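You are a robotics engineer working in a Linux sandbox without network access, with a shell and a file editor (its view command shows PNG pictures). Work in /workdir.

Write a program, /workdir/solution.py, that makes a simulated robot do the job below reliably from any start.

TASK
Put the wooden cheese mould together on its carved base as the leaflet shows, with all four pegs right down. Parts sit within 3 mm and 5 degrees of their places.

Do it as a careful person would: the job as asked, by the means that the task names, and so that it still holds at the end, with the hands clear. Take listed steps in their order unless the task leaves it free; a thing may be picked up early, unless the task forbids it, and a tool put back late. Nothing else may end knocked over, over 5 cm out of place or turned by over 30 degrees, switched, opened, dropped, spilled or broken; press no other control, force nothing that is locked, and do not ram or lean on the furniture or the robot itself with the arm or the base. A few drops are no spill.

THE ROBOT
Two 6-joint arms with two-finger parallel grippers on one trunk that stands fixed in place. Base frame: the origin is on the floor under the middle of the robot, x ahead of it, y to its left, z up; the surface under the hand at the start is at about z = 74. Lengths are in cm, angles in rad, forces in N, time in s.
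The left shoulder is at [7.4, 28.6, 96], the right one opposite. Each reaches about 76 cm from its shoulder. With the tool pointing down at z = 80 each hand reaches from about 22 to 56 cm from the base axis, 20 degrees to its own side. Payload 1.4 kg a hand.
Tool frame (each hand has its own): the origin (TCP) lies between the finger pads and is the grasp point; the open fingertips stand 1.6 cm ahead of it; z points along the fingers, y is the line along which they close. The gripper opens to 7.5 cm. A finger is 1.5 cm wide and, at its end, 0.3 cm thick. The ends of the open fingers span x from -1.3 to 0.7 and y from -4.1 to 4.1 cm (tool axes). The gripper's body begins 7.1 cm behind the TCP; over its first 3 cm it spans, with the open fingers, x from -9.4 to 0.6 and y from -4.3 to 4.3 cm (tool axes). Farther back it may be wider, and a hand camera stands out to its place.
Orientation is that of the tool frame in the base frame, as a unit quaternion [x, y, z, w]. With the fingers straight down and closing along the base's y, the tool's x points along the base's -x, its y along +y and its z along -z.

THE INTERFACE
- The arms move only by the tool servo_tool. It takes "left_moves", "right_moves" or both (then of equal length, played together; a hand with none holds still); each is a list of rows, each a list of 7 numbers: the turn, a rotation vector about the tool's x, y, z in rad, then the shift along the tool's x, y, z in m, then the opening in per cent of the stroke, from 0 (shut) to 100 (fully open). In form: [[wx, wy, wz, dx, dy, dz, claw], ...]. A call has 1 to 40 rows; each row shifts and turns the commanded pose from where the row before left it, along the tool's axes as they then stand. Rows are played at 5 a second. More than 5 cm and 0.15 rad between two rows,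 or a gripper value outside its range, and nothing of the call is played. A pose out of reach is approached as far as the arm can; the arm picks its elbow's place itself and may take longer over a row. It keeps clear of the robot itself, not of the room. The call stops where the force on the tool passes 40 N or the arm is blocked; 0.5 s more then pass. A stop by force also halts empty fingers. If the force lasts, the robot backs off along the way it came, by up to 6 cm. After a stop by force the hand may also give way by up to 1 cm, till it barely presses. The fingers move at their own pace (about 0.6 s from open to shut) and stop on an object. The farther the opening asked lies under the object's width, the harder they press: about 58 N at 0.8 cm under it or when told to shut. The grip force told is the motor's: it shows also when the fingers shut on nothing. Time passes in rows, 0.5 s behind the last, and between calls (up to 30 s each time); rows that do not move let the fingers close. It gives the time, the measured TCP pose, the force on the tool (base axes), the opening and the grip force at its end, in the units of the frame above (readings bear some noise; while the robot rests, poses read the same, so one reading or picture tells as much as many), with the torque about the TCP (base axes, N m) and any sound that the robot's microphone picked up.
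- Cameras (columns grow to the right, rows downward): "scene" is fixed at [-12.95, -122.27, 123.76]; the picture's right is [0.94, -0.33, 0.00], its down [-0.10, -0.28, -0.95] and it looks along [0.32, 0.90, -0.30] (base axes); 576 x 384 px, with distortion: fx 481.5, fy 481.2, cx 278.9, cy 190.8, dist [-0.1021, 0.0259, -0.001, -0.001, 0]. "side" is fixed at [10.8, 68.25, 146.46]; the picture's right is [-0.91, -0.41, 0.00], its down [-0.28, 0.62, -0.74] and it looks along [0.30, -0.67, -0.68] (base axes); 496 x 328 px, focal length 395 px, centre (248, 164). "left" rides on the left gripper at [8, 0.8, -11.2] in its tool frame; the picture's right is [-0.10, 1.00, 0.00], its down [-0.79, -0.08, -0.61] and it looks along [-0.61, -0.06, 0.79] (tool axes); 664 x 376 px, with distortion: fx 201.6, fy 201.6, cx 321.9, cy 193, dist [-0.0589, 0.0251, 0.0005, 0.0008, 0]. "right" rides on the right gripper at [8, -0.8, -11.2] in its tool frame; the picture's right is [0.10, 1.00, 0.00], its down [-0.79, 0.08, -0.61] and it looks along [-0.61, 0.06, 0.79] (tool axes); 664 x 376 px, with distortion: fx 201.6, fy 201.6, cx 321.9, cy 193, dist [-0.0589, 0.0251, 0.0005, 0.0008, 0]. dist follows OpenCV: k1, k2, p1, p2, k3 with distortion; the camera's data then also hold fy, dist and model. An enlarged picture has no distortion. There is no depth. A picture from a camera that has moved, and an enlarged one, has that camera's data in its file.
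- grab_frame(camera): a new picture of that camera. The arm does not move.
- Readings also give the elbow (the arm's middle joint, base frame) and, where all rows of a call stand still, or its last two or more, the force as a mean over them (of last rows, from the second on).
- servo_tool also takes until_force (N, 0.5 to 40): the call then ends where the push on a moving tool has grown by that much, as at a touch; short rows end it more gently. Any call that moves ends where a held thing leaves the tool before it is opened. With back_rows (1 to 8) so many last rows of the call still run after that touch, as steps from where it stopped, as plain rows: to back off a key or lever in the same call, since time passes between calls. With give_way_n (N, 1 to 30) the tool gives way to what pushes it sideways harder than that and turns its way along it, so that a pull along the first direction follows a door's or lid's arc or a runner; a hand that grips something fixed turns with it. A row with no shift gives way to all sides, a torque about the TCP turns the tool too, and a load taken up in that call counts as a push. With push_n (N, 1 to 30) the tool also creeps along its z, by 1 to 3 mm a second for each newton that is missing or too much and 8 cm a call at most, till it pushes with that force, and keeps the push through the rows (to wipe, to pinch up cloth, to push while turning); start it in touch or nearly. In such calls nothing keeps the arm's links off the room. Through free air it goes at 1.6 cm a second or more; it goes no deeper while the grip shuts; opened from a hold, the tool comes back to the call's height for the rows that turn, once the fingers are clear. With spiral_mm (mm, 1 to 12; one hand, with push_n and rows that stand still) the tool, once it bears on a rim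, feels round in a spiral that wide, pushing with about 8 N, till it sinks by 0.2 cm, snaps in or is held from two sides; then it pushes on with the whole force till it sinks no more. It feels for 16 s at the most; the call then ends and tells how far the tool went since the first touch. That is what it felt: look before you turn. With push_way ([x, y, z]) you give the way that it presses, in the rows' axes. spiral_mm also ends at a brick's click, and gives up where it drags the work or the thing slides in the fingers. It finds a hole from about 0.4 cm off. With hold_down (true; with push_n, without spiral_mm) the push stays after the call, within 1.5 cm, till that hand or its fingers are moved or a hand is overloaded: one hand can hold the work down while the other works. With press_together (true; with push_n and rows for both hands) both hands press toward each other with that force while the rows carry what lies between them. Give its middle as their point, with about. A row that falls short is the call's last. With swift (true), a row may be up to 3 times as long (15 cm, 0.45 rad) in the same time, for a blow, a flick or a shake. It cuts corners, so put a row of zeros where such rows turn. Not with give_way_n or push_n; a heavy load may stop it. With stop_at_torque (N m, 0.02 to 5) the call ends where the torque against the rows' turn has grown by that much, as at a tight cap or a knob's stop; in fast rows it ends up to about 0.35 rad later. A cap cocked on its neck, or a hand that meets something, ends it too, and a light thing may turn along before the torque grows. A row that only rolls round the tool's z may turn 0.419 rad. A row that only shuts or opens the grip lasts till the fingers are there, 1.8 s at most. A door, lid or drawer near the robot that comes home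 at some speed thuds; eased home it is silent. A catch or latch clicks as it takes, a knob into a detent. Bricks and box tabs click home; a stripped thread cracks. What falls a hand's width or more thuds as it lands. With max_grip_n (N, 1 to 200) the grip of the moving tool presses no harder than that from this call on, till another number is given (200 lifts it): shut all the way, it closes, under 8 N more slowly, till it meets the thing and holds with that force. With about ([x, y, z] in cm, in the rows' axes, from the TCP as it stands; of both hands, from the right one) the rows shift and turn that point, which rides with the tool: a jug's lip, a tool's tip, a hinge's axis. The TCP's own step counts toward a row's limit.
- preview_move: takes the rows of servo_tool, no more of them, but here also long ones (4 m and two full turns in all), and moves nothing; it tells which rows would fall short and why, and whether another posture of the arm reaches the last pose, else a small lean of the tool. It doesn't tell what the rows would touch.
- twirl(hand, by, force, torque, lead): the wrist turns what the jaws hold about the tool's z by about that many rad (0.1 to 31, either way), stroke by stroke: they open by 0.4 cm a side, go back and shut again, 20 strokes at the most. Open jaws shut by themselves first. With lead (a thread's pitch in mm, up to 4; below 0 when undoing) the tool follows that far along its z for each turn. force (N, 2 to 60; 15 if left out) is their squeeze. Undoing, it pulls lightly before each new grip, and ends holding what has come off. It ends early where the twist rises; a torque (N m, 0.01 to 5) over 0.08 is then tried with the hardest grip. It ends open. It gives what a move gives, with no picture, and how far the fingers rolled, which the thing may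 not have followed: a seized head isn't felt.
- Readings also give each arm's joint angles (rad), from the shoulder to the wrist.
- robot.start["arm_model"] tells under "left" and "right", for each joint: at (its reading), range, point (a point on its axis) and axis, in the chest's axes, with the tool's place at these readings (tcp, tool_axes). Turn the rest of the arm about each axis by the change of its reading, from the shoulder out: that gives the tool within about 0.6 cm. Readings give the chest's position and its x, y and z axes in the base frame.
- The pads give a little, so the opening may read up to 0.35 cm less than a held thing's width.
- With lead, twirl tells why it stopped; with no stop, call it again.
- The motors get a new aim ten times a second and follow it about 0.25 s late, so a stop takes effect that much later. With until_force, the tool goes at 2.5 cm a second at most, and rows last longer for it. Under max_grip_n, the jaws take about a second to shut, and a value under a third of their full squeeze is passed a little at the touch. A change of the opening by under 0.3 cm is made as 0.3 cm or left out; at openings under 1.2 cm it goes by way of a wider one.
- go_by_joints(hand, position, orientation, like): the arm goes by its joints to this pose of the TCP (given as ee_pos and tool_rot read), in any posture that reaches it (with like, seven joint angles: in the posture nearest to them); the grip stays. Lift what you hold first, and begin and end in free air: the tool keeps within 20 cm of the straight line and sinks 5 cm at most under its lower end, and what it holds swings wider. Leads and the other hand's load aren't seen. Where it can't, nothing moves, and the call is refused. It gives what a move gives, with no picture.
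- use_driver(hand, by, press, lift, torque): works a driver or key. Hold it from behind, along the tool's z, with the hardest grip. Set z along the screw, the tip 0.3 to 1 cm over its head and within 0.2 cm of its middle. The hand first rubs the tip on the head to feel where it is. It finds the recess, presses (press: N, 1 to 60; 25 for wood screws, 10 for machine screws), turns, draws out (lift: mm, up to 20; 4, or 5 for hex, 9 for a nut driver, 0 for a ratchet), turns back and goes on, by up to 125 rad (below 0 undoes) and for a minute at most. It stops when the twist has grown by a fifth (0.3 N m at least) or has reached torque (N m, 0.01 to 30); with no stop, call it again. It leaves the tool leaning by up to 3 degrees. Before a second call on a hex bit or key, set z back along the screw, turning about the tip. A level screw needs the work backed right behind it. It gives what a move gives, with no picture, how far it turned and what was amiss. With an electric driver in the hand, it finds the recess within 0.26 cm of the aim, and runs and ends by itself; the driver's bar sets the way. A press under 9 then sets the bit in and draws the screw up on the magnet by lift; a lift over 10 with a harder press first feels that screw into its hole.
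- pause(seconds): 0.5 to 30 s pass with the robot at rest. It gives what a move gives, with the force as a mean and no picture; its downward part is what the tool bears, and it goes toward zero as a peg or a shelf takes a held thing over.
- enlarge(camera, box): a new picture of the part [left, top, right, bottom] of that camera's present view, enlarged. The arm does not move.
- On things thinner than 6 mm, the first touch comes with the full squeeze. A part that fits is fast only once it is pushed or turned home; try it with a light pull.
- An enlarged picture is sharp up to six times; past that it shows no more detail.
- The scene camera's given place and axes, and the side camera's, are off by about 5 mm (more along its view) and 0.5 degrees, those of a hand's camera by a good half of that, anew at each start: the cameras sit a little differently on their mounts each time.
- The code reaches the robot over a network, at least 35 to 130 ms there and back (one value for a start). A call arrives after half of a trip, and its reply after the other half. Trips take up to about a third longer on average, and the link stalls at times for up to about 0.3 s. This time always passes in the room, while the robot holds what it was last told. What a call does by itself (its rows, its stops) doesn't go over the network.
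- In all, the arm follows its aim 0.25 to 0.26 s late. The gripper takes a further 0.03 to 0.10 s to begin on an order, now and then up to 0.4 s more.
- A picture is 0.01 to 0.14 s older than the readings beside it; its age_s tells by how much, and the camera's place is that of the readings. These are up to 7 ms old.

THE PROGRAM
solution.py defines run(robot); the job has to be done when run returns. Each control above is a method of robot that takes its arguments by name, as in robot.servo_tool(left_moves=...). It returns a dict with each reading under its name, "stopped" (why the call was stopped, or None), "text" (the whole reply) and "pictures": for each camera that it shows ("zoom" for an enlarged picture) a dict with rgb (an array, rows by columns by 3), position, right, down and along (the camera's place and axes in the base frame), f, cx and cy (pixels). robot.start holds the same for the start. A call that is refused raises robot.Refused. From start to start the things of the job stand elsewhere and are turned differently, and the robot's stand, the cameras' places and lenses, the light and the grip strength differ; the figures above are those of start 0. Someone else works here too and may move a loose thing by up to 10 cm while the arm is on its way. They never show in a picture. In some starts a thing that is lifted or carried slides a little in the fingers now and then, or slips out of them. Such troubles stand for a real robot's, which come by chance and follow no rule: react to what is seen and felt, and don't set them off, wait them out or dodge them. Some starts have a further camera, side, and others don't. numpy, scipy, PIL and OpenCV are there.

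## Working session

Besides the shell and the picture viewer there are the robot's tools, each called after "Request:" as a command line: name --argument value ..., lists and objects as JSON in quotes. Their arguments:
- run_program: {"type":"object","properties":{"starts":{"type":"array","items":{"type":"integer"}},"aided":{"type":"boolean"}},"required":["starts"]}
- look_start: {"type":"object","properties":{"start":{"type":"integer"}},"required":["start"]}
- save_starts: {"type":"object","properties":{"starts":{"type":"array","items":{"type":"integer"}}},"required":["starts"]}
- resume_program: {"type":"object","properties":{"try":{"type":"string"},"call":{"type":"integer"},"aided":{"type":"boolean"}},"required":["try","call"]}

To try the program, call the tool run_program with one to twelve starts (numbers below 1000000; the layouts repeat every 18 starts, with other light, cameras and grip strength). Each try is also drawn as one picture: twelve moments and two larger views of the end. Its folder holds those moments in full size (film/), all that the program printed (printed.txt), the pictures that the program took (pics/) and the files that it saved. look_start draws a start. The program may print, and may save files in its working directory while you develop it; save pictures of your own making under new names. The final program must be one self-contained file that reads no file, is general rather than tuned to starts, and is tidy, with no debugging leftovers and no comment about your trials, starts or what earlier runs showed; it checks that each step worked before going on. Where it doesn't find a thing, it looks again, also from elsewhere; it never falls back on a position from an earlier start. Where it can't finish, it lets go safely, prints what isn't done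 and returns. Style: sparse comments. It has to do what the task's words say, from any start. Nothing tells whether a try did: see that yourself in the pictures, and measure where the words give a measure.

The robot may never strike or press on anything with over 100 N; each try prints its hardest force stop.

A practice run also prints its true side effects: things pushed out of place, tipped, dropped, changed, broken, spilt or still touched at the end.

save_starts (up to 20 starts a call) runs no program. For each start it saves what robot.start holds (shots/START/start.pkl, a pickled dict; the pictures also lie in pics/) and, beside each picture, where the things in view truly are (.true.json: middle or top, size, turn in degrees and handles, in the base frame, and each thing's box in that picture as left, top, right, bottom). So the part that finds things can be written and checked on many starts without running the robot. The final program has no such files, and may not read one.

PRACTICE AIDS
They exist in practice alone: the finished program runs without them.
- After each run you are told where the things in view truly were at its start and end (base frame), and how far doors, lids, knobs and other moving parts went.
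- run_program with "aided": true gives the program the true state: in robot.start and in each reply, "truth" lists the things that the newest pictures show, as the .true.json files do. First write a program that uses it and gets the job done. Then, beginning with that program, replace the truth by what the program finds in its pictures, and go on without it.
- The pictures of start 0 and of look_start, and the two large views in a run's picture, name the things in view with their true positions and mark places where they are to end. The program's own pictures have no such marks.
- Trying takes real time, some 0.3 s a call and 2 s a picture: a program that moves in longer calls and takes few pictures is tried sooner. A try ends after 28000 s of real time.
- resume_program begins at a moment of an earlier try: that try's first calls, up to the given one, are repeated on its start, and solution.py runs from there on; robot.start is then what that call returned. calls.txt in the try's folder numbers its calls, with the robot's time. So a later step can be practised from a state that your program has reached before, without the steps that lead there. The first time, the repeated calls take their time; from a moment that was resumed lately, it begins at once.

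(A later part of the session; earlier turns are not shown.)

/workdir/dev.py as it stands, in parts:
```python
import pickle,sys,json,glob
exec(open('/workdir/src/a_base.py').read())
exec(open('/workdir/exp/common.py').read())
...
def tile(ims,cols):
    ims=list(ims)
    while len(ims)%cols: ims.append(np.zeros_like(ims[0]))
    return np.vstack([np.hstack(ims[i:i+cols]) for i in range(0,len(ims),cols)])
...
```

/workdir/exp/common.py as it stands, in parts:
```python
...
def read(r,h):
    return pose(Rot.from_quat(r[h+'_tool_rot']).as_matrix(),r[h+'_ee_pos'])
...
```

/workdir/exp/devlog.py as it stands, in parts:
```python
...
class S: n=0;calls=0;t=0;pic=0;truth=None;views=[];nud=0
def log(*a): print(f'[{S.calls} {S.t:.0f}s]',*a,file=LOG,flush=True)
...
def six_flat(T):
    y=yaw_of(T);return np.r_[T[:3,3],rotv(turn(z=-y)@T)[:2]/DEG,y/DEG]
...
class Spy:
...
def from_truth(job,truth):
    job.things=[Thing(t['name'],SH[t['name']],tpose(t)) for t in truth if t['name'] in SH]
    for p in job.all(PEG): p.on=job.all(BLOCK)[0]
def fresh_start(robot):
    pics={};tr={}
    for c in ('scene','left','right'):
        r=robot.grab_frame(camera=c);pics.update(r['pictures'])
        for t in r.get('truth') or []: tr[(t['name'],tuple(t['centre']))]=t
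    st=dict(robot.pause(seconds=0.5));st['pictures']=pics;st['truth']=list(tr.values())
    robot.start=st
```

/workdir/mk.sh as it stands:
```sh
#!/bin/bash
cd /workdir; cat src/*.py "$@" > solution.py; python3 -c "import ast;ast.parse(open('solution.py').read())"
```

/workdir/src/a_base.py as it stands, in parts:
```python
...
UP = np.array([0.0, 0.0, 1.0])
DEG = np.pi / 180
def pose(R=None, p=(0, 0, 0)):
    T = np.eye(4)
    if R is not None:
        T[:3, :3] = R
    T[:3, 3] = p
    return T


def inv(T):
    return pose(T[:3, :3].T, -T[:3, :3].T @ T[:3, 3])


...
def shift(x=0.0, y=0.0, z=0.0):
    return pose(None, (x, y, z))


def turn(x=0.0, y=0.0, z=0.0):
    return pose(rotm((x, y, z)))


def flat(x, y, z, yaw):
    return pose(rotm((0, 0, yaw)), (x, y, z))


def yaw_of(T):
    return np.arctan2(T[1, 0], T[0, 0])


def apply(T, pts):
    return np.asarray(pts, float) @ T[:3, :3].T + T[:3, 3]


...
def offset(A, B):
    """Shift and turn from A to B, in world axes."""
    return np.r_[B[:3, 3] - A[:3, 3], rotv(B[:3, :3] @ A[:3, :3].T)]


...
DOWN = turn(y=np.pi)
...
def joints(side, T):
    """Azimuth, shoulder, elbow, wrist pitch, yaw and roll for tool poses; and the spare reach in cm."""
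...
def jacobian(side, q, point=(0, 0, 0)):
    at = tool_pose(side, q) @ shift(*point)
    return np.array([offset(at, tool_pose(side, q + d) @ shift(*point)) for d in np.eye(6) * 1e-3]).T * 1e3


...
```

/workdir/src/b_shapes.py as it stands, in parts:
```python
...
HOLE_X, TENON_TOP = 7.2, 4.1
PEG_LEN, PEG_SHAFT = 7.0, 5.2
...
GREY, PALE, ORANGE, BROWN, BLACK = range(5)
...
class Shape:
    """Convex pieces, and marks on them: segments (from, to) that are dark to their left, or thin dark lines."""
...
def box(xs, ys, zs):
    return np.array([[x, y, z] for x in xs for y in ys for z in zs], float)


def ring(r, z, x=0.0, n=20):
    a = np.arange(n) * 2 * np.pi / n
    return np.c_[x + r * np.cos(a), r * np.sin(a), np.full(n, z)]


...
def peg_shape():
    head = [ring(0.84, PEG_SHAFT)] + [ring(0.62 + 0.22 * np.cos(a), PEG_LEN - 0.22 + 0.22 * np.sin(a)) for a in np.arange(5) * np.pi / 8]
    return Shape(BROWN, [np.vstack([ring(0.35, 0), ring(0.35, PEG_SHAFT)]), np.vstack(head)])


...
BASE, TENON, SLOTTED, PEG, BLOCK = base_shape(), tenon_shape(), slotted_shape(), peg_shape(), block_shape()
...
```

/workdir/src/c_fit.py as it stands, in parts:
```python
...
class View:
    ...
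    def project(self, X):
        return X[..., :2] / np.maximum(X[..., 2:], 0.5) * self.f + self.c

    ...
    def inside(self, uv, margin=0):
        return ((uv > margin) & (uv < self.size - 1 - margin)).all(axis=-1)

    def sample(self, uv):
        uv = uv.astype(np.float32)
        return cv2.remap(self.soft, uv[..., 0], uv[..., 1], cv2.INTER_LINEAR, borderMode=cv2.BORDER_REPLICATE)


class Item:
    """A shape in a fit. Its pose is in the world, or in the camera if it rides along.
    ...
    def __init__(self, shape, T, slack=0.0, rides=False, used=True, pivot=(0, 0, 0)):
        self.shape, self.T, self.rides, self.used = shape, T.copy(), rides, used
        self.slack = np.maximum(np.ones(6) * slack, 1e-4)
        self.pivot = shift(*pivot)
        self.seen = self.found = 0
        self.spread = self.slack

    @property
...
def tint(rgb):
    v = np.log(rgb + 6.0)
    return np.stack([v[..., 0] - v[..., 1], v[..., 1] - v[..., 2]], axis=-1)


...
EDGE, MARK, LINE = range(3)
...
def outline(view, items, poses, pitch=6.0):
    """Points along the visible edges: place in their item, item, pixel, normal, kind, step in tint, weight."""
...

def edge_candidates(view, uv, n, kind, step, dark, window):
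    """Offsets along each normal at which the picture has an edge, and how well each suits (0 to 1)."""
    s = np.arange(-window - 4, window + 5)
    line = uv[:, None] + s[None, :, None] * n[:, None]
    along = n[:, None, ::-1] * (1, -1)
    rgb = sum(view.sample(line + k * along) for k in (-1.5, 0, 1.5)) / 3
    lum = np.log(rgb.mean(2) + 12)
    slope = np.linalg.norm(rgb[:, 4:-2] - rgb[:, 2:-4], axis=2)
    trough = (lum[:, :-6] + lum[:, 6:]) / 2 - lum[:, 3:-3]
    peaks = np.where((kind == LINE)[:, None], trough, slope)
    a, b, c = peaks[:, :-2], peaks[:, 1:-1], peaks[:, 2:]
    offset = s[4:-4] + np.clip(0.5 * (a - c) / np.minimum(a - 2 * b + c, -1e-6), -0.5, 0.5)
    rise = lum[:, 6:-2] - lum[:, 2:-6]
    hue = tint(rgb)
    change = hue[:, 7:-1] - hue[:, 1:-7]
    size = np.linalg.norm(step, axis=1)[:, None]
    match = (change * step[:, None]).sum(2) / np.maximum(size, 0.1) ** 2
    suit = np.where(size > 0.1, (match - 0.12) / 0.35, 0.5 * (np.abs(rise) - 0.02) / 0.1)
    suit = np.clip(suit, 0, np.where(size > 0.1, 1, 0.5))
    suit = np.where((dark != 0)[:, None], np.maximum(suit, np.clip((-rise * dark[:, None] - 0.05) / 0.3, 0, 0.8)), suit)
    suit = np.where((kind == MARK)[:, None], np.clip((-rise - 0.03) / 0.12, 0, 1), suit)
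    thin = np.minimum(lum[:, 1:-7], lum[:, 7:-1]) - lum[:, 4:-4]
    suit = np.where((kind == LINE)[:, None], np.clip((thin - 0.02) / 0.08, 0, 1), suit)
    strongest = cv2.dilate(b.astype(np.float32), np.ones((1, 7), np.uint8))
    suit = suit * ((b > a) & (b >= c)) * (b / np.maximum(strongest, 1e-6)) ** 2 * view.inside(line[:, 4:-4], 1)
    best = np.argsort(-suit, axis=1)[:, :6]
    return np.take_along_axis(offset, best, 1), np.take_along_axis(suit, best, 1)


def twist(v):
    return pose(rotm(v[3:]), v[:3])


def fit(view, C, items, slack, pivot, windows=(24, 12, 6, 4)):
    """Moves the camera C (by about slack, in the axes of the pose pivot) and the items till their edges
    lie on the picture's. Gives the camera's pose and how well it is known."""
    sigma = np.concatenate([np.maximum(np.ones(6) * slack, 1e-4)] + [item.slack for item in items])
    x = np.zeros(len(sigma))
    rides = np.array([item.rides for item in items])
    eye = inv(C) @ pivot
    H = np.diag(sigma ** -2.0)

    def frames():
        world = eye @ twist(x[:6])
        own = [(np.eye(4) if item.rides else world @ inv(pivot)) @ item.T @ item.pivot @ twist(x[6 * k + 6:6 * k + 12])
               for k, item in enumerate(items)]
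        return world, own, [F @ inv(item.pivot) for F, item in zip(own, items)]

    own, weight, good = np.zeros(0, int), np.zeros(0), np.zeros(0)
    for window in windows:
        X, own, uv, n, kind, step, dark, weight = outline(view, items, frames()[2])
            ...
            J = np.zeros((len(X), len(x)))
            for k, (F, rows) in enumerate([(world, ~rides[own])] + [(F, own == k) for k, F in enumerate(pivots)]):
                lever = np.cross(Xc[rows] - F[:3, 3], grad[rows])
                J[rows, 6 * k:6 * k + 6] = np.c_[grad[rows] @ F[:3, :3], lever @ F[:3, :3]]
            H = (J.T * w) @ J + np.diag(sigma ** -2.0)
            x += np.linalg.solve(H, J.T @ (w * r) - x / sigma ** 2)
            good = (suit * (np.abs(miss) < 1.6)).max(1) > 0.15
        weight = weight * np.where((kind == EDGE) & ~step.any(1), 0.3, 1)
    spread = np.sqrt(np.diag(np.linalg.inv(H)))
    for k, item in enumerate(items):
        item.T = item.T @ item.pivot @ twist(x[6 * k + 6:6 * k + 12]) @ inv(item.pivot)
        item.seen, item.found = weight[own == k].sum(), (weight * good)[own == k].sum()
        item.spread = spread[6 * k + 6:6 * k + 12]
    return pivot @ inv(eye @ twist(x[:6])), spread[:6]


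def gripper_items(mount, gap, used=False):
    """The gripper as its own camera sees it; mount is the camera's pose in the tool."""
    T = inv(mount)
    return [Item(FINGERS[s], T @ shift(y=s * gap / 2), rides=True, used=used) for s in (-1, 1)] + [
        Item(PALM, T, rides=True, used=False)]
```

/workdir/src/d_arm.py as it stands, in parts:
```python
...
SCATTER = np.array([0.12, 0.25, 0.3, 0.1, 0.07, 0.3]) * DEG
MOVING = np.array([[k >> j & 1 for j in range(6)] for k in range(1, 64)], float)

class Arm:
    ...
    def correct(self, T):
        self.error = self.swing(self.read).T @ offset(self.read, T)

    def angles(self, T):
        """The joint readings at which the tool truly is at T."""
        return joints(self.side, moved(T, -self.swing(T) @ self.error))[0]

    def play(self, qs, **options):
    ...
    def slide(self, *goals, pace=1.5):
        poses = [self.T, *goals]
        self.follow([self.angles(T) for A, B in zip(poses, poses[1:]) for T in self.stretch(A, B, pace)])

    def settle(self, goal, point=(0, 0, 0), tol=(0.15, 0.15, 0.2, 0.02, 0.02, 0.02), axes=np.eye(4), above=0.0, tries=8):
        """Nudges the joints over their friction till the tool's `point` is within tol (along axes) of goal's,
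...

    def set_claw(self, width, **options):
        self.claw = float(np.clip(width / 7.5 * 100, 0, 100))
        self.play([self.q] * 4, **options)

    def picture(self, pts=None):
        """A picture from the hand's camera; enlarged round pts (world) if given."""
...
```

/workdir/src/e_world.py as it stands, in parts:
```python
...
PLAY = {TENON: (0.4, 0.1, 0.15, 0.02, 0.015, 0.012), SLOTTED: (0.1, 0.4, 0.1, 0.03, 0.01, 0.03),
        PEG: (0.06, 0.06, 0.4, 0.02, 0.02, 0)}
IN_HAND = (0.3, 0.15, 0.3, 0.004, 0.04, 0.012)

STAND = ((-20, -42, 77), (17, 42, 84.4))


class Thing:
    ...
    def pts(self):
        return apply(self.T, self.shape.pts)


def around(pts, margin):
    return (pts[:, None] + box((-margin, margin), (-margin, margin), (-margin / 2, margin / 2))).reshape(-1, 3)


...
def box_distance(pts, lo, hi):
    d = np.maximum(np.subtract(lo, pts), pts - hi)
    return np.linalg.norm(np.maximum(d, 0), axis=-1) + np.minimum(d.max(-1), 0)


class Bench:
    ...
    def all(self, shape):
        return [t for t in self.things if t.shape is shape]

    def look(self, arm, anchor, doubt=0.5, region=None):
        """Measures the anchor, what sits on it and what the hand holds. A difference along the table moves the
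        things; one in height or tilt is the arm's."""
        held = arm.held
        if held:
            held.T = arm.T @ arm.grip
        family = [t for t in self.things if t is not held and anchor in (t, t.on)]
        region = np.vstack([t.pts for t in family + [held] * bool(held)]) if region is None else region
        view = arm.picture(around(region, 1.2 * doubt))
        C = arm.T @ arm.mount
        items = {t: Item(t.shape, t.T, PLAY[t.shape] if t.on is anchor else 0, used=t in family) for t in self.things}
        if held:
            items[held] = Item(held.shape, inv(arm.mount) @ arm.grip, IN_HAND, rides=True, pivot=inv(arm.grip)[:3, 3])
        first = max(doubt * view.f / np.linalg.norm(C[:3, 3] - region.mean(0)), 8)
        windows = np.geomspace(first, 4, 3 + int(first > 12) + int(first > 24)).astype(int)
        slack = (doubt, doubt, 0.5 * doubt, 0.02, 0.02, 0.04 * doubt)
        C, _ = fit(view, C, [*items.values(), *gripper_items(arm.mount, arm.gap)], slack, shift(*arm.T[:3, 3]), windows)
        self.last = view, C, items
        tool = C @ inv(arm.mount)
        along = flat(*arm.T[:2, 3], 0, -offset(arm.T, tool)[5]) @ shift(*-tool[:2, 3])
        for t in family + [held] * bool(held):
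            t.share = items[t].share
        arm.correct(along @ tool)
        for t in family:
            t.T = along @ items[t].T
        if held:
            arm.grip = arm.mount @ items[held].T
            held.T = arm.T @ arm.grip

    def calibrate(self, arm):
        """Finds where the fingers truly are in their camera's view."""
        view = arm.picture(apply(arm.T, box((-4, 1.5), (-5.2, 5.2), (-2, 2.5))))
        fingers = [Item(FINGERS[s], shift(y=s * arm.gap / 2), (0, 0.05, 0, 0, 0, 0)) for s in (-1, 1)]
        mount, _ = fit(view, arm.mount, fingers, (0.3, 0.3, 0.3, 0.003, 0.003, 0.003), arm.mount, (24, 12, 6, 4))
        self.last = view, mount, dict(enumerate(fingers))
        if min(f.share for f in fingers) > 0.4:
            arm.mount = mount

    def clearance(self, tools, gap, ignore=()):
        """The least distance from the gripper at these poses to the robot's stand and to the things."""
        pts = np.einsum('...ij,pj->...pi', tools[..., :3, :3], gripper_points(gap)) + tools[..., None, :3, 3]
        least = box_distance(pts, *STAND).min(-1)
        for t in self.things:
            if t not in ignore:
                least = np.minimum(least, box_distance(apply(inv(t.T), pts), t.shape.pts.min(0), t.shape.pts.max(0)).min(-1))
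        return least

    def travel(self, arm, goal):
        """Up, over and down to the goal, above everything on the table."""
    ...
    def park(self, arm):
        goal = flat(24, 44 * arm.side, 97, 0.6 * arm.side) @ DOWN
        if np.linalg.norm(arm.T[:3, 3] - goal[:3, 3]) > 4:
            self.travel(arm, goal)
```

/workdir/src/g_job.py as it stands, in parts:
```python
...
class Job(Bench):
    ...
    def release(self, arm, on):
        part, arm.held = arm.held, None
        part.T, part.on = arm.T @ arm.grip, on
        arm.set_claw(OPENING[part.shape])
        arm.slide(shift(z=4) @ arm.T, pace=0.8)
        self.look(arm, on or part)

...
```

Request:
resume_program --try "017_start0" --call 504 --aided true

```text
start 0: the program ran to its end; ended at 756 s after 68 calls; force stops 0; side effects: none; picture: runs/021_start0/film.png
truly, at the start (base frame, cm): carved mould base middle [41.7, -7.4, 75.0], turned 173.0 degrees; tenon wall middle [23.1, 23.0, 77.0], turned -56.0 degrees; slotted wall middle [44.5, 29.7, 77.0], turned 178.0 degrees; tenon wall middle [30.8, -44.8, 77.0], turned -21.0 degrees; slotted wall middle [33.1, -26.1, 77.0], turned -121.0 degrees; mould peg middle [21.9, -0.7, 78.0], turned -89.0 degrees; mould peg middle [22.0, -4.7, 78.0], turned -89.0 degrees; mould peg middle [22.1, -8.7, 78.0], turned -89.0 degrees; mould peg middle [22.1, -12.7, 78.0], turned -89.0 degrees; peg block middle [22.0, -6.7, 75.6], turned -89.0 degrees; leaflet middle [67.3, -5.7, 87.3], turned -92.0 degrees
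truly, at the end (base frame, cm): carved mould base middle [41.6, -7.7, 75.0], turned 173.0 degrees; tenon wall middle [41.2, -13.5, 78.4], turned 173.0 degrees; slotted wall middle [35.9, -6.9, 78.4], turned -7.0 degrees; tenon wall middle [42.4, -1.9, 78.4], turned -7.0 degrees; slotted wall middle [47.7, -8.3, 78.4], turned -6.0 degrees; mould peg middle [48.7, -13.5, 82.1], turned 178.0 degrees; mould peg middle [49.4, -2.2, 81.9], turned -20.0 degrees; mould peg middle [26.2, -2.7, 74.7], turned 114.0 degrees; mould peg middle [22.5, -13.1, 78.0], turned -70.0 degrees; leaflet middle [67.3, -5.7, 87.3], turned -92.0 degrees; peg block middle [22.4, -7.1, 75.6], turned -89.0 degrees
```

```bash
cd /workdir && grep -v "     tenon\|     slott" runs/021_start0/log.txt | cut -c1-170 | grep -v "mould 0.0"
```

```text
[7 687s]    claw 7.5 7.48
[8 687s] cal right [-0.06  0.07 -0.31  0.12  0.01 -0.05] [np.float64(0.79), np.float64(0.77)]
[8 687s] leeway 5.4441574985489325 6.386871605577795
[10 690s] look#2 right carved mould base 0.90 [ 41.88  -7.53 173.83] err [-0.22] [1.73 1.77] f 312 -> None
[10 690s]             mould 0.76 [-7.78  5.78  5.33 -0.60 -1.53  1.01]
[10 690s]             mould 1.00 [ -7.44  -5.86   4.79   0.16   1.33 178.00]
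[11 690s] look#3 right carved mould base 0.89 [ 41.88  -7.52 173.82] err [-0.23] [1.77 1.88] f 324 -> None
[11 690s]             mould 0.77 [-7.76  5.75  5.32 -0.87 -2.16  1.02]
[11 690s]             mould 1.00 [ -7.42  -5.87   4.78   0.21   1.88 178.00]
[12 692s]    slide miss [0.10 0.28 0.52] [-0.00 -0.91  0.05] F [1.3, 0.4, -0.7]
[13 692s] look#4 right carved mould base 0.91 [ 41.81  -7.40 173.81] err [-0.31] [1.84 1.95] f 308 -> None
[13 692s]             mould 0.95 [-7.73  5.70  5.28 -1.01 -2.69  1.02]
[13 692s]             mould 1.00 [ -7.40  -5.89   4.74   0.11   2.20 178.00]
[18 699s]    settle True 5 [-0.02  0.00 -0.01] [-1.66 -0.54 -0.06]
[19 699s] look#5 right carved mould base 0.91 [ 41.91  -7.57 173.53] err [-0.30] [1.88 1.94] f 316 -> None
[19 699s]             mould 0.95 [-7.71  5.67  5.22 -1.10 -3.06  1.03]
[19 699s]             mould 1.00 [ -7.38  -5.90   4.72   0.01   2.50 178.01]
[20 701s]    slide miss [ 0.05  0.20 -0.19] [-0.10 -0.19  0.12] F [-0.6, -0.1, -0.6]
[21 701s] 0 [ 49.03 -14.59  87.83] [([48.7, -14.4, 82.5], 5)]
[22 703s]    slide miss [-0.10  0.30 -0.36] [0.32 0.34 0.10] F [-0.7, -0.2, 2.8]
[23 703s] 0.5 [ 49.19 -14.68  87.50] [([48.9, -14.4, 82.4], 6)]
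[24 705s]    slide miss [-0.44  0.23 -0.67] [0.04 1.15 0.17] F [0.7, -1.1, 5.2]
[25 705s] 1 [ 49.52 -14.61  87.30] [([49.0, -14.3, 82.2], 9)]
[26 707s]    slide miss [-1.30 -0.11 -0.99] [-0.77  3.26  0.28] F [1.0, -0.1, 5.6]
[27 707s] 1.5 [ 50.38 -14.27  87.13] [([49.4, -14.2, 82.1], 18)]
[28 710s]    slide miss [-1.32 -0.09 -1.24] [-0.80  3.36  0.30] F [0.6, 0.5, 4.0]
[29 710s] 2 [ 50.40 -14.29  86.87] [([49.6, -14.0, 82.0], 22)]
[30 712s]    slide miss [-1.54 -0.24 -1.59] [-1.05  3.97  0.34] F [0.4, 0.5, 7.5]
[31 712s] 2.5 [ 50.63 -14.14  86.73] [([49.7, -14.0, 81.9], 24)]
[32 715s]    slide miss [-0.16  0.20 -0.01] [0.20 0.36 0.14] F [-0.2, 0.4, 0.3]
[33 715s] 3 [ 49.25 -14.59  84.65] [([49.2, -13.5, 82.1], 23)]
[34 718s]    slide miss [-0.18  0.28 -0.13] [0.18 0.30 0.25] F [0.2, 0.7, 0.8]
[35 718s] 4 [ 49.26 -14.66  83.77] [([49.2, -13.4, 82.1], 23)]
[36 720s]    slide miss [ 0.07  0.24 -0.17] [0.13 0.00 0.12] F [-0.3, -0.2, 1.1]
[37 720s] 5 [ 49.02 -14.62  82.81] [([48.8, -13.4, 82.1], 18)]
[38 722s]    slide miss [0.11 0.34 0.51] [ 0.34 -0.41  0.08] F [1.6, 1.2, 0.5]
[39 722s] [([48.8, -13.5, 82.1], 18)]
[39 722s] leeway 5.955677397730426 6.828805207127843
[41 725s] look#6 right carved mould base 0.96 [ 42.09  -7.14 172.92] err [-0.65] [1.79 1.40] f 205 -> None
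[41 725s]             mould 0.20 [-7.69  5.67  4.99 -1.30 -2.88  1.03]
[41 725s]             mould 1.00 [ -7.37  -5.91   4.70  -0.37   2.22 178.01]
[42 725s] look#7 right carved mould base 0.96 [ 42.13  -7.11 172.92] err [-0.64] [1.79 1.27] f 224 -> None
[42 725s]             mould 0.15 [-7.69  5.68  4.97 -1.43 -2.85  1.03]
[42 725s]             mould 0.99 [ -7.36  -5.92   4.69  -0.44   2.26 178.01]
[43 727s]    slide miss [0.35 0.39 0.39] [ 0.62 -0.66 -0.01] F [-1.3, -1.1, -0.5]
[44 727s] look#8 right carved mould base 0.96 [ 42.05  -7.02 173.00] err [-0.58] [1.86 1.07] f 216 -> None
[44 727s]             mould 0.15 [-7.67  5.67  4.63 -1.45 -2.61  1.02]
[44 727s]             mould 1.00 [ -7.36  -5.93   4.70  -0.49   2.29 178.01]
[47 731s]    settle True 3 [-0.08 -0.03 -0.06] [-1.43 -0.02 -0.37]
[48 731s] look#9 right carved mould base 0.95 [ 42.09  -7.16 172.81] err [-0.55] [1.84 1.05] f 206 -> None
[48 731s]             mould 0.15 [-7.66  5.67  4.64 -1.45 -2.57  1.02]
[48 731s]             mould 0.99 [ -7.36  -5.93   4.69  -0.45   2.42 178.00]
[49 733s]    slide miss [-0.11  0.06 -0.30] [-0.35  0.28  0.01] F [0.8, -0.1, 2.1]
[50 733s] 0 [50.04 -2.60 87.30] [([49.8, -2.7, 82.1], 3)]
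[51 735s]    slide miss [-0.24 -0.01 -0.78] [-0.55  0.62  0.05] F [-1.0, -0.6, 1.1]
[52 735s] 0.5 [50.17 -2.53 87.28] [([49.9, -2.7, 82.1], 5)]
[53 737s]    slide miss [-0.69 -0.29 -1.19] [-1.27  1.76  0.14] F [-0.4, -0.5, 2.7]
[54 737s] 1 [50.62 -2.25 87.19] [([50.1, -2.6, 82.1], 10)]
[55 740s]    slide miss [-1.16 -0.55 -1.54] [-1.91  3.10  0.25] F [-0.9, -0.2, 3.6]
[56 740s] 1.5 [51.09 -1.99 87.04] [([50.3, -2.5, 82.0], 16)]
[57 743s]    slide miss [-1.30 -0.64 -1.95] [-2.12  3.47  0.26] F [-2.0, -0.8, 3.3]
[58 743s] 2 [51.23 -1.90 86.95] [([50.4, -2.4, 81.9], 17)]
[59 746s]    slide miss [-1.58 -0.71 -2.33] [-2.58  4.14  0.39] F [2.4, 0.9, 4.1]
[60 746s] 2.5 [51.51 -1.83 86.83] [([50.4, -2.5, 81.9], 16)]
[61 749s]    slide miss [-0.02  0.28 -0.13] [-0.03  0.15  0.18] F [-2.5, -0.9, 0.0]
[62 749s] 3 [49.95 -2.82 84.13] [([49.5, -2.3, 82.0], 8)]
[63 751s]    slide miss [0.21 0.40 0.23] [ 0.38 -0.50  0.20] F [0.5, -0.3, 0.2]
[64 751s] 4 [49.72 -2.94 82.77] [([49.5, -2.1, 82.0], 12)]
[65 753s]    slide miss [ 0.03  0.19 -0.18] [ 0.05 -0.04  0.13] F [-1.4, -0.1, 0.1]
[66 753s] 5 [49.90 -2.73 82.18] [([49.5, -2.0, 81.9], 14)]
[67 756s]    slide miss [-0.19  0.21  0.67] [ 0.30 -0.49  0.18] F [0.4, 0.4, 0.6]
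[68 756s] [([49.4, -2.2, 81.9], 12)]
```

```bash
cd /workdir && cat > exp/e14.py <<'E'
def run(robot):
    r=Spy(robot);job=Job(r);out=[]
    arm=job.arms[1];arm.claw=0
    rng=np.random.default_rng(1)
    job.travel(arm,flat(52,-42,78,0.2)@DOWN@turn(y=-0.2))
    arm.slide(shift(z=-3.5)@arm.T)
    q0=arm.q.copy();J=jacobian(-1,q0,(0,0,1.4));J[:3]/=100
    for k in range(24):
        w=np.r_[rng.normal(0,2.5,2),-rng.uniform(8,25),rng.normal(0,.08,3)]
        qc=q0+J.T@w/(80,80,80,12,12,12)
        arm.play([qc]*4)
        out.append((qc,arm.q.copy(),S.reply['right_force'],S.reply['right_ft_torque']))
    pickle.dump(out,open('log.pkl','wb'))
    arm.play([q0]*3);arm.slide(shift(z=5)@arm.T)
E
./mk.sh exp/devlog.py exp/e14.py
cat > t11.py <<'E'
from dev import *
np.set_printoptions(precision=2,suppress=True,linewidth=200)
for f in sys.argv[1:]:
    D=pickle.load(open(f,'rb'));A=[];B=[]
    for qc,q,F,T in D:
        J=jacobian(-1,q);J[:3]/=100
        A.append(qc-q);B.append(-J.T@np.r_[F,T])
    A=np.array(A);B=np.array(B)
    for j in range(6):
        c=np.linalg.lstsq(np.c_[A[:,j],np.ones(len(A))],B[:,j],rcond=None)[0]
        print(j,c,'res',np.std(B[:,j]-A[:,j]*c[0]-c[1]).round(3),'range',(A[:,j].std()/DEG).round(2),'ratio',(A[:,j]@B[:,j]/(A[:,j]@A[:,j])).round(1))
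    print(np.array([d[2] for d in D])[:6].T)
E
```

```text
(no output)
```

Request:
run_program --starts '[0,8]' --aided true

```text
start 0: the program ran to its end; ended at 46 s after 28 calls; force stops 0; side effects: none; picture: runs/022_start0/film.png
truly, at the start (base frame, cm): carved mould base middle [41.7, -7.4, 75.0], turned 173.0 degrees; tenon wall middle [23.1, 23.0, 77.0], turned -56.0 degrees; slotted wall middle [44.5, 29.7, 77.0], turned 178.0 degrees; tenon wall middle [30.8, -44.8, 77.0], turned -21.0 degrees; slotted wall middle [33.1, -26.1, 77.0], turned -121.0 degrees; mould peg middle [21.9, -0.7, 78.0], turned -89.0 degrees; mould peg middle [22.0, -4.7, 78.0], turned -89.0 degrees; mould peg middle [22.1, -8.7, 78.0], turned -89.0 degrees; mould peg middle [22.1, -12.7, 78.0], turned -89.0 degrees; peg block middle [22.0, -6.7, 75.6], turned -89.0 degrees; leaflet middle [67.3, -5.7, 87.3], turned -92.0 degrees
truly, at the end (base frame, cm): carved mould base middle [41.7, -7.4, 75.0], turned 173.0 degrees; tenon wall middle [23.1, 23.0, 77.0], turned -56.0 degrees; slotted wall middle [44.5, 29.7, 77.0], turned 178.0 degrees; tenon wall middle [30.8, -44.8, 77.0], turned -21.0 degrees; slotted wall middle [33.1, -26.1, 77.0], turned -121.0 degrees; mould peg middle [21.9, -0.7, 78.0], turned -89.0 degrees; mould peg middle [22.0, -4.7, 78.0], turned -89.0 degrees; mould peg middle [22.1, -8.7, 78.0], turned -89.0 degrees; mould peg middle [22.1, -12.7, 78.0], turned -89.0 degrees; peg block middle [22.0, -6.7, 75.6], turned -89.0 degrees; leaflet middle [67.3, -5.7, 87.3], turned -92.0 degrees

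start 8: the program ran to its end; ended at 45 s after 28 calls; force stops 0; side effects: none; picture: runs/022_start8/film.png
truly, at the start (base frame, cm): carved mould base middle [37.5, 7.3, 75.0], turned -174.0 degrees; tenon wall middle [29.8, 34.5, 77.0], turned 104.0 degrees; slotted wall middle [23.0, 28.7, 77.0], turned -177.0 degrees; tenon wall middle [35.1, -12.0, 77.0], turned -2.0 degrees; slotted wall middle [27.0, -24.9, 77.0], turned 43.0 degrees; mould peg middle [18.8, 5.6, 78.0], turned -78.0 degrees; mould peg middle [19.6, 1.7, 78.0], turned -78.0 degrees; mould peg middle [20.5, -2.2, 78.0], turned -78.0 degrees; mould peg middle [21.4, -6.2, 78.0], turned -78.0 degrees; peg block middle [20.1, -0.3, 75.6], turned -78.0 degrees; leaflet middle [64.1, 1.9, 87.3], turned -86.0 degrees
truly, at the end (base frame, cm): carved mould base middle [37.5, 7.3, 75.0], turned -174.0 degrees; tenon wall middle [29.8, 34.5, 77.0], turned 104.0 degrees; slotted wall middle [23.0, 28.7, 77.0], turned -177.0 degrees; tenon wall middle [35.1, -12.0, 77.0], turned -2.0 degrees; slotted wall middle [27.0, -24.9, 77.0], turned 43.0 degrees; mould peg middle [18.8, 5.6, 78.0], turned -78.0 degrees; mould peg middle [19.6, 1.7, 78.0], turned -78.0 degrees; mould peg middle [20.5, -2.2, 78.0], turned -78.0 degrees; mould peg middle [21.4, -6.2, 78.0], turned -78.0 degrees; peg block middle [20.1, -0.3, 75.6], turned -78.0 degrees; leaflet middle [64.1, 1.9, 87.3], turned -86.0 degrees
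```

```bash
cd /workdir && python3 t11.py runs/022_start0/log.pkl runs/022_start8/log.pkl
```

```text
0 [70.49 -0.08] res 0.239 range 0.58 ratio 71.4
1 [79.76 -0.16] res 0.607 range 1.5 ratio 78.0
2 [83.89 -0.07] res 0.502 range 0.97 ratio 82.4
3 [10.71  0.13] res 0.253 range 2.8 ratio 10.7
4 [9.42 0.04] res 0.104 range 1.61 ratio 9.3
5 [ 6.12 -0.  ] res 0.068 range 0.48 ratio 6.1
[[ 1.9  2.7  3.4  4.   6.1 -2.9]
 [-2.6 -0.5 -0.4 -0.4  2.8  0.9]
 [ 9.4 16.1 14.4 19.2 16.2 16.5]]
0 [72.78  0.02] res 0.324 range 0.57 ratio 72.6
1 [71.83  0.7 ] res 0.517 range 1.56 ratio 79.3
2 [70.    0.42] res 0.438 range 0.93 ratio 78.4
3 [7.49 0.04] res 0.203 range 2.81 ratio 7.4
4 [9.32 0.07] res 0.123 range 1.64 ratio 9.4
5 [7.1 0. ] res 0.046 range 0.5 ratio 7.1
[[-1.1  1.1  0.7  0.9  3.6 -2.1]
 [-1.3 -2.1  1.2  0.2  3.1  0.8]
 [ 9.  15.4 12.  19.1 17.3 19.6]]
```

```bash
cd /workdir && python3 - <<'E'
def sub(p,a,b):
    p='/workdir/'+p;s=open(p).read();assert s.count(a)==1,(p,a,s.count(a));open(p,'w').write(s.replace(a,b))
sub('src/b_shapes.py',"np.vstack([ring(0.35, 0), ring(0.35, PEG_SHAFT)])","np.vstack([ring(0.2, 0), ring(0.35, 0.55), ring(0.35, PEG_SHAFT)])")
s=open('/workdir/src/b_shapes.py').read()
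open('/workdir/src/b_shapes.py','w').write(s+"STAND = Shape(BLACK, [box((-20, 17), (-41.5, 41.5), (77.4, 84.4))])\n")
sub('src/c_fit.py','''    def sample(self, uv):
        uv = uv.astype(np.float32)
        return cv2.remap(self.soft, uv[..., 0], uv[..., 1], cv2.INTER_LINEAR, borderMode=cv2.BORDER_REPLICATE)
''','''
def sample(image, uv):
    return cv2.remap(image, uv.astype(np.float32), None, cv2.INTER_LINEAR, borderMode=cv2.BORDER_REPLICATE)
''')
sub('src/c_fit.py','''def edge_candidates(view''','''def suits(rise, change, kind, step, dark):
    """How well (0 to 1) steps in brightness and tint suit each point of an outline."""
    size = np.linalg.norm(step, axis=1)[:, None]
    match = (change[..., 0] * step[:, :1] + change[..., 1] * step[:, 1:]) / np.maximum(size, 0.1) ** 2
    suit = np.where(size > 0.1, np.clip((match - 0.12) / 0.35, 0, 1), np.clip(5 * np.abs(rise) - 0.1, 0, 0.5))
    suit = np.maximum(suit, np.clip((-rise * dark[:, None] - 0.05) / 0.3, 0, 0.8))
    return np.where((kind == MARK)[:, None], np.clip((-rise - 0.03) / 0.12, 0, 1), suit)


def scan(view, items, poses, chosen, moves, reach):
    """How well the chosen items' edges lie within reach (pixels) of the picture's after each move (camera frame)."""
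    X, own, _, n, kind, step, dark, weight = outline(view, items, poses, 9.0)
    keep = np.isin(own, chosen) & (kind != LINE)
    if keep.sum() < 6:
        return np.zeros(len(moves))
    X, own, n, kind, step, dark, weight = (v[keep] for v in (X, own, n, kind, step, dark, weight))
    Xc = np.einsum('nij,nj->ni', np.array(poses)[own], np.c_[X, np.ones(len(X))])
    uv = view.project((Xc @ moves[:, :3].reshape(-1, 4).T).reshape(len(X), -1, 3).astype(np.float32))
    shade = cv2.GaussianBlur(np.dstack([np.log(view.soft.mean(2) + 12), tint(view.soft)]), (0, 0), reach / 2.5)
    change = sample(shade, uv + reach * n[:, None]) - sample(shade, uv - reach * n[:, None])
    suit = np.where(view.inside(uv), suits(0.7 * change[..., 0], 0.6 * change[..., 1:], kind, step, dark), 0.3)
    return weight @ suit / weight.sum()


def grid(*ranges):
    """Small moves (shift, turn) on a grid; each range is (axis, extent, step)."""
    axes = [np.zeros(1)] * 6
    for axis, extent, step in ranges:
        axes[axis] = np.arange(-(n := round(extent / step)), n + 1) * step
    v = np.stack(np.meshgrid(*axes), -1).reshape(-1, 6)
    moves = np.tile(np.eye(4), (len(v), 1, 1))
    moves[:, :3, :3], moves[:, :3, 3] = Rot.from_rotvec(v[:, 3:]).as_matrix(), v[:, :3]
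    return moves


def edge_candidates(view''')
sub('src/c_fit.py',"view.sample(line + k * along)","sample(view.soft, line + k * along)")
s=open('/workdir/src/c_fit.py').read()
a=s.index("    rise = lum[:, 6:-2] - lum[:, 2:-6]");b=s.index("    thin = np.minimum")
s=s[:a]+"    hue = tint(rgb)\n    suit = suits(lum[:, 6:-2] - lum[:, 2:-6], hue[:, 7:-1] - hue[:, 1:-7], kind, step, dark)\n"+s[b:]
open('/workdir/src/c_fit.py','w').write(s)

s=open('/workdir/src/e_world.py').read()
s=s.replace("\nSTAND = ((-20, -42, 77), (17, 42, 84.4))\n","""STRAYS = {TENON: grid((0, 2.5, 0.1)), SLOTTED: grid((1, 2.5, 0.1)), PEG: grid((2, 3.5, 0.15))}
SLIPS = grid((0, 1.2, 0.2), (2, 0.8, 0.2), (4, 0.25, 0.025))
""")
s=s.replace("box_distance(pts, *STAND)","box_distance(pts, STAND.pts.min(0), STAND.pts.max(0))")
a=s.index("    def look(");b=s.index("    def calibrate")
s=s[:a]+'''    def match(self, arm, view, C, anchor, doubt):
        """Fits the anchor, what sits on it and what the hand holds, starting with the camera at C."""
        held = arm.held
        items = {t: Item(t.shape, t.T, PLAY[t.shape] if t.on is anchor else 0, used=anchor in (t, t.on)) for t in self.things}
        if held:
            items[held] = Item(held.shape, inv(arm.mount) @ arm.grip, IN_HAND, rides=True, pivot=inv(arm.grip)[:3, 3])
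        scene = [*items.values(), *gripper_items(arm.mount, arm.gap), Item(STAND, np.eye(4), used=False)]
        slack = (0.5, 0.5, 0.3 + 0.2 * doubt, 0.02, 0.02, 0.03)
        for again in range(2):
            C = fit(view, C, scene, slack, shift(*(C @ inv(arm.mount))[:3, 3]), (10, 6, 4))
            poses = [item.T if item.rides else inv(C) @ item.T for item in scene]
            jumps = 0
            for k, (t, item) in enumerate(items.items()):
                if item.used and t is not anchor and item.share < 0.9 and not again:
                    moves = item.pivot @ (SLIPS if t is held else STRAYS[t.shape]) @ inv(item.pivot)
                    score = scan(view, scene, poses, [k], poses[k] @ moves @ inv(poses[k]), 3)
                    if score.max() > score[len(score) // 2] + 0.03:
                        item.T, jumps = item.T @ moves[score.argmax()], jumps + 1
            if not jumps:
                break
        return C, items

    def guesses(self, arm, view, anchor, doubt):
        """Camera poses from which the anchor would look as in the picture, likeliest first."""
        C = arm.T @ arm.mount
        scene = [Item(t.shape, t.T, used=t is anchor) for t in self.things] + gripper_items(arm.mount, arm.gap)
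        poses = [item.T if item.rides else inv(C) @ item.T for item in scene]
        step = 0.1 + 0.1 * doubt
        moves = grid((0, doubt, step), (1, doubt, step), (2, 0.3 * doubt, 0.6), (5, 0.05 * doubt, step / 9))
        middle = shift(*anchor.pts.mean(0))
        reach = np.clip(0.9 * step * view.f / np.linalg.norm(C[:3, 3] - middle[:3, 3]), 2.5, 8)
        score = scan(view, scene, poses, [self.things.index(anchor)], inv(C) @ middle @ moves @ inv(middle) @ C, reach)
        score -= 0.02 * (moves[:, :2, 3] ** 2).sum(1) / doubt ** 2
        for _ in range(3):
            best = moves[score.argmax()]
            yield middle @ inv(best) @ inv(middle) @ C
            score[np.linalg.norm(moves[:, :2, 3] - best[:2, 3], axis=1) < 0.6] -= 1

    def look(self, arm, anchor, doubt=0.6, region=None):
        """Measures the anchor, what sits on it and what the hand holds; tells whether the anchor was found.
        A difference along the table moves the things; one in height or tilt is the arm's."""
        held = arm.held
        if held:
            held.T = arm.T @ arm.grip
        family = [t for t in self.things if t is not held and anchor in (t, t.on)]
        region = np.vstack([t.pts for t in family + [held] * bool(held)]) if region is None else region
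        view = arm.picture(around(region, 0.8 + 0.8 * doubt))
        fits = []
        for C in self.guesses(arm, view, anchor, doubt):
            fits.append(self.match(arm, view, C, anchor, doubt))
            if fits[-1][1][anchor].share > 0.87:
                break
        C, items = max(fits, key=lambda f: f[1][anchor].share)
        self.last = view, C, items
        for t in family + [held] * bool(held):
            t.share = items[t].share * (items[t].seen > 6)
        if anchor.share < 0.6:
            return False
        tool = C @ inv(arm.mount)
        along = flat(*arm.T[:2, 3], 0, -offset(arm.T, tool)[5]) @ shift(*-tool[:2, 3])
        arm.correct(along @ tool)
        for t in family:
            t.T = along @ (items[t].T if t.share > 0.6 else t.T)
        if held:
            arm.grip = arm.mount @ items[held].T if held.share > 0.6 else arm.grip
            held.T = arm.T @ arm.grip
        return True

'''+s[b:]
s=s.replace("mount, _ = fit(","mount = fit(")
open('/workdir/src/e_world.py','w').write(s)
sub('src/c_fit.py',"    return pivot @ inv(eye @ twist(x[:6])), spread[:6]","    return pivot @ inv(eye @ twist(x[:6]))")
sub('src/c_fit.py',"    spread = np.sqrt(np.diag(np.linalg.inv(H)))\n","")
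sub('src/c_fit.py',"        item.spread = spread[6 * k + 6:6 * k + 12]\n","")
sub('src/c_fit.py',"        self.spread = self.slack\n","")
sub('src/c_fit.py',"    H = np.diag(sigma ** -2.0)\n\n    def frames","\n    def frames")
sub('src/c_fit.py',"Gives the camera's pose and how well it is known.","Gives the camera's pose.")
sub('src/d_arm.py',"MOVING = ","STIFFNESS = np.array([80, 80, 80, 10, 10, 10]) * 100.0\nMOVING = ")
sub('src/d_arm.py',"    def set_claw(",'''    def press(self, goal, force, point):
        """Eases the command to where the tool, held at goal, bears with this force (world axes) at its point."""
        q = self.angles(goal)
        start, end = joints(self.side, self.command)[0], q + force @ jacobian(self.side, q, point)[:3] / STIFFNESS
        self.play([start + s * (end - start) for s in (0.25, 0.5, 0.75, 1, 1, 1)])

    def set_claw(''')
E
cat > exp/e13.py <<'E'
def run(robot):
    r=Spy(robot);fresh_start(r)
    job=Job(r);from_truth(job,r.start['truth'])
    base,=job.all(BASE);block,=job.all(BLOCK)
    job.things=[t for t in job.things if t.T[2,3]>73.9]
    for t in job.things:
        if t.shape not in (BASE,BLOCK): t.on=base if np.linalg.norm(t.T[:2,3]-base.T[:2,3])<11 else block
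    arm=job.arms[0];arm.claw=2.9/.075
    job.park(arm)
    arm=job.arms[1];arm.claw=100
    job.travel(arm,flat(35,-25,97,0.3)@DOWN);arm.set_claw(7.5);job.calibrate(arm)
    for xy,tilt in (((48.7,-14.4),10),((49.8,-2.8),25)):
        peg=min(job.all(PEG),key=lambda p:np.linalg.norm(p.T[:2,3]-xy))
        def tr():
            v=r.grab_frame(camera='scene')
            return [(t['centre'],t['tilt']) for t in v['truth'] if t['name']=='mould peg' and np.linalg.norm(np.subtract(t['centre'][:2],xy))<3]
        G=turn(z=0.6-yaw_of(peg.T))@shift(z=6.35)@DOWN@turn(y=-tilt*DEG)@shift(z=-0.7)
        arm.claw=2.9/.075
        job.travel(arm,shift(z=3.5)@peg.T@G);job.look(arm,base,2);job.look(arm,base)
        arm.slide(peg.T@G,pace=0.6);job.look(arm,base);arm.settle(peg.T@G,(0,0,0.7),(0.1,0.1,0.15,0.02,0.02,0.02))
        arm.set_claw(0);arm.held,arm.grip,peg.on=peg,inv(G),None
        job.look(arm,base);log(tr())
        wall=min(job.all(TENON),key=lambda t:np.linalg.norm(t.T[:2,3]-xy))
        end=np.sign((inv(wall.T)@peg.T)[0,3])
        def line(z): return flat(*apply(wall.T,(end*HOLE_X,0,TENON_TOP))[:2],z,yaw_of(peg.T))@inv(arm.grip)
        for F in (0,4,8,12,16,20,24,28,32,34):
            arm.press(line((arm.T@arm.grip)[2,3]-0.2),-F*UP,arm.grip[:3,3])
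            log('F',F,S.reply['right_force'],S.reply['right_ft_torque'],six_flat(inv(wall.T)@arm.T@arm.grip),tr())
        job.look(arm,base)
        arm.press(arm.T,0*UP,arm.grip[:3,3])
        job.release(arm,base)
        log(tr())
E
./mk.sh exp/devlog.py exp/e13.py
```

```text
(no output)
```

Request:
resume_program --try "017_start0" --call 504 --aided true

```text
start 0: the program ran to its end; ended at 763 s after 82 calls; force stops 0; side effects: none; picture: runs/023_start0/film.png
truly, at the start (base frame, cm): carved mould base middle [41.7, -7.4, 75.0], turned 173.0 degrees; tenon wall middle [23.1, 23.0, 77.0], turned -56.0 degrees; slotted wall middle [44.5, 29.7, 77.0], turned 178.0 degrees; tenon wall middle [30.8, -44.8, 77.0], turned -21.0 degrees; slotted wall middle [33.1, -26.1, 77.0], turned -121.0 degrees; mould peg middle [21.9, -0.7, 78.0], turned -89.0 degrees; mould peg middle [22.0, -4.7, 78.0], turned -89.0 degrees; mould peg middle [22.1, -8.7, 78.0], turned -89.0 degrees; mould peg middle [22.1, -12.7, 78.0], turned -89.0 degrees; peg block middle [22.0, -6.7, 75.6], turned -89.0 degrees; leaflet middle [67.3, -5.7, 87.3], turned -92.0 degrees
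truly, at the end (base frame, cm): carved mould base middle [41.6, -7.7, 75.0], turned 173.0 degrees; tenon wall middle [41.3, -13.5, 78.4], turned 173.0 degrees; slotted wall middle [35.9, -7.0, 78.4], turned -7.0 degrees; tenon wall middle [42.4, -1.9, 78.4], turned -7.0 degrees; slotted wall middle [47.7, -8.3, 78.4], turned -5.0 degrees; mould peg middle [48.5, -14.3, 79.8], turned 171.0 degrees; mould peg middle [49.6, -2.8, 79.7], turned -11.0 degrees; mould peg middle [26.2, -2.7, 74.7], turned 114.0 degrees; mould peg middle [22.5, -13.1, 78.0], turned -70.0 degrees; leaflet middle [67.3, -5.7, 87.3], turned -92.0 degrees; peg block middle [22.4, -7.1, 75.6], turned -89.0 degrees
```

```bash
cd /workdir && grep -v "     tenon\|     slott\|      mould" runs/023_start0/log.txt | cut -c1-170; cat runs/023_start0/printed.txt
```

```text
[7 687s]    claw 7.5 7.48
[8 687s] cal right [-0.06  0.07 -0.31  0.12  0.01 -0.05] [np.float64(0.79), np.float64(0.77)]
[10 690s] look#2 right carved mould base 0.88 [ 41.87  -7.47 173.84] err [-0.22] [1.73 1.76] f 299 -> True
[11 690s] look#3 right carved mould base 0.91 [ 41.85  -7.48 173.87] err [-0.25] [1.79 1.92] f 309 -> True
[12 694s]    slide miss [-0.02  0.33 -0.05] [ 0.26 -0.05  0.46] F [0.8, 0.3, -0.5]
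[13 694s] look#4 right carved mould base 0.90 [ 41.85  -7.47 173.76] err [-0.24] [1.78 1.97] f 286 -> True
[16 697s]    settle True 3 [0.03 0.05 0.04] [-0.89  0.26  0.34]
[17 699s]    claw 0 1.52
[18 699s] look#5 right carved mould base 0.91 [ 41.89  -7.57 173.59] err [-0.24] [1.82 1.99] f 289 -> True
[18 699s]        HELD mould 0.99 [-7.80  5.54  5.14 -2.14 -2.91  0.88] grip [0.08 0.08 7.15]
[19 699s] [([48.7, -14.4, 82.5], 5)]
[21 701s] F 0 [1.8, 1.1, 5.4] [0.05, 0.09, 0.05] [-7.21 -0.38  3.63 -1.44 -1.01  0.65] [([48.7, -14.4, 82.5], 3)]
[23 703s] F 4 [1.5, 0.8, 4.9] [0.07, 0.02, 0.03] [-7.28 -0.33  3.45 -1.45 -0.53  0.62] [([48.7, -14.4, 82.4], 3)]
[25 705s] F 8 [0.6, 0.3, 8.7] [0.04, 0.0, 0.01] [-7.20 -0.35  3.12 -1.43 -0.55  0.58] [([48.7, -14.4, 82.1], 3)]
[27 707s] F 12 [0.9, 0.9, 9.9] [0.06, 0.01, -0.02] [-7.13 -0.37  2.47 -1.55 -0.54  0.63] [([48.6, -14.4, 81.5], 2)]
[29 709s] F 16 [0.8, 0.0, 10.6] [0.06, -0.03, 0.03] [-6.96 -0.36  1.30 -1.41 -0.85  0.63] [([48.6, -14.4, 80.4], 2)]
[31 711s] F 20 [1.2, 1.6, 19.4] [0.12, 0.05, 0.0] [-6.91 -0.36  0.45 -1.40 -1.18  0.62] [([48.5, -14.4, 79.7], 3)]
[33 713s] F 24 [0.6, 0.8, 23.9] [0.16, 0.08, 0.07] [-6.69 -0.25  0.19 -1.24 -1.44  0.64] [([48.5, -14.4, 79.6], 3)]
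[35 714s] F 28 [0.8, -0.2, 27.3] [0.19, 0.11, 0.04] [-6.56 -0.30 -0.17 -1.29 -1.64  0.71] [([48.5, -14.4, 79.6], 3)]
[37 716s] F 32 [3.0, 0.8, 33.0] [0.17, 0.15, 0.04] [-6.42 -0.30 -0.56 -1.25 -1.82  0.69] [([48.5, -14.4, 79.6], 3)]
[39 718s] F 34 [-0.1, -0.8, 35.3] [0.15, 0.09, 0.01] [-6.43 -0.30 -0.65 -1.38 -1.85  0.61] [([48.6, -14.4, 79.6], 3)]
[40 718s] look#6 right carved mould base 0.88 [ 41.22  -7.33 173.90] err [0.91] [1.56 0.15] f 246 -> True
[40 718s]        HELD mould 1.00 [-7.94  5.54  2.14 -2.11  0.11  0.51] grip [0.16 0.10 7.01]
[42 722s]    claw 2.9 2.92
[43 724s]    slide miss [0.10 0.13 0.84] [ 0.38 -0.95  0.06] F [0.7, 0.1, -0.7]
[44 724s] look#7 right carved mould base 0.91 [ 41.85  -7.49 173.54] err [-0.30] [1.67 2.10] f 303 -> True
[45 724s] [([48.4, -14.4, 79.8], 1)]
[47 727s] look#8 right carved mould base 0.97 [ 42.00  -7.27 172.92] err [-0.55] [1.77 1.75] f 205 -> True
[48 727s] look#9 right carved mould base 0.96 [ 42.09  -7.22 172.92] err [-0.53] [1.83 1.34] f 212 -> True
[49 731s]    slide miss [0.06 0.37 0.01] [ 0.11 -0.40  0.02] F [-1.8, -0.7, -0.2]
[50 731s] look#10 right carved mould base 0.96 [ 42.07  -7.12 173.00] err [-0.52] [1.91 0.98] f 205 -> True
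[53 735s]    settle True 3 [ 0.08  0.08 -0.02] [-0.87 -0.00 -0.31]
[54 736s]    claw 0 1.52
[55 736s] look#11 right carved mould base 0.97 [ 42.09  -7.15 172.90] err [-0.53] [1.91 0.91] f 205 -> True
[55 736s]        HELD mould 0.99 [ -7.40  -5.94   4.67   0.30   2.90 178.38] grip [-0.23 -0.21  7.03]
[56 736s] [([49.8, -2.8, 82.1], 4)]
[58 738s] F 0 [1.7, 1.2, 4.2] [0.05, 0.07, 0.03] [ 7.23  0.43  2.93  0.80  2.17 -0.94] [([49.8, -2.9, 82.1], 2)]
[60 740s] F 4 [0.7, 1.1, 4.6] [0.04, 0.04, 0.05] [ 7.14  0.38  2.65  0.76  2.21 -0.92] [([49.8, -2.9, 81.9], 2)]
[62 742s] F 8 [2.0, 1.9, 5.1] [0.1, -0.03, 0.01] [ 6.98  0.35  2.16  0.69  2.31 -0.83] [([49.7, -2.9, 81.5], 2)]
[64 744s] F 12 [2.1, 1.8, 4.6] [0.15, -0.08, 0.02] [ 6.65  0.18  0.81  0.25  2.75 -0.88] [([49.6, -3.0, 80.2], 2)]
[66 746s] F 16 [1.3, 1.3, 16.5] [0.04, 0.08, -0.02] [ 6.58  0.10  0.14  0.12  3.10 -1.00] [([49.6, -3.0, 79.7], 2)]
[68 748s] F 20 [0.5, -0.2, 21.3] [-0.03, 0.14, 0.03] [ 6.30  0.10 -0.11  0.08  3.16 -0.80] [([49.6, -3.0, 79.7], 1)]
[70 750s] F 24 [-0.3, 0.1, 24.9] [-0.08, 0.14, 0.05] [ 6.23 -0.04 -0.35 -0.06  3.45 -0.88] [([49.6, -3.0, 79.7], 1)]
[72 752s] F 28 [-0.5, -0.1, 28.0] [-0.03, 0.08, 0.03] [ 6.10 -0.17 -0.87 -0.26  3.69 -0.90] [([49.6, -3.0, 79.7], 2)]
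[74 754s] F 32 [0.3, -0.2, 32.8] [0.08, 0.11, 0.06] [ 6.05 -0.08 -1.01 -0.13  3.69 -0.82] [([49.7, -3.0, 79.6], 2)]
[76 756s] F 34 [0.1, 0.2, 33.6] [0.17, 0.14, 0.02] [ 6.02 -0.04 -1.09 -0.11  3.72 -0.91] [([49.7, -3.0, 79.6], 3)]
[77 756s] look#12 right carved mould base 0.27 [ 42.09  -7.15 172.90] err [-0.53] [1.91 0.91] f 205 -> False
[77 756s]        HELD mould 0.00 [ -6.11  -5.71   0.50   0.51   2.46 178.62] grip [-0.23 -0.21  7.03]
[79 760s]    claw 2.9 2.92
[80 763s]    slide miss [0.11 0.20 1.07] [ 0.57 -0.86  0.01] F [0.4, 1.0, -1.2]
[81 763s] look#13 right carved mould base 0.92 [ 42.15  -7.15 172.78] err [-0.57] [1.92 0.56] f 205 -> True
[82 763s] [([49.6, -2.8, 79.7], 3)]
```

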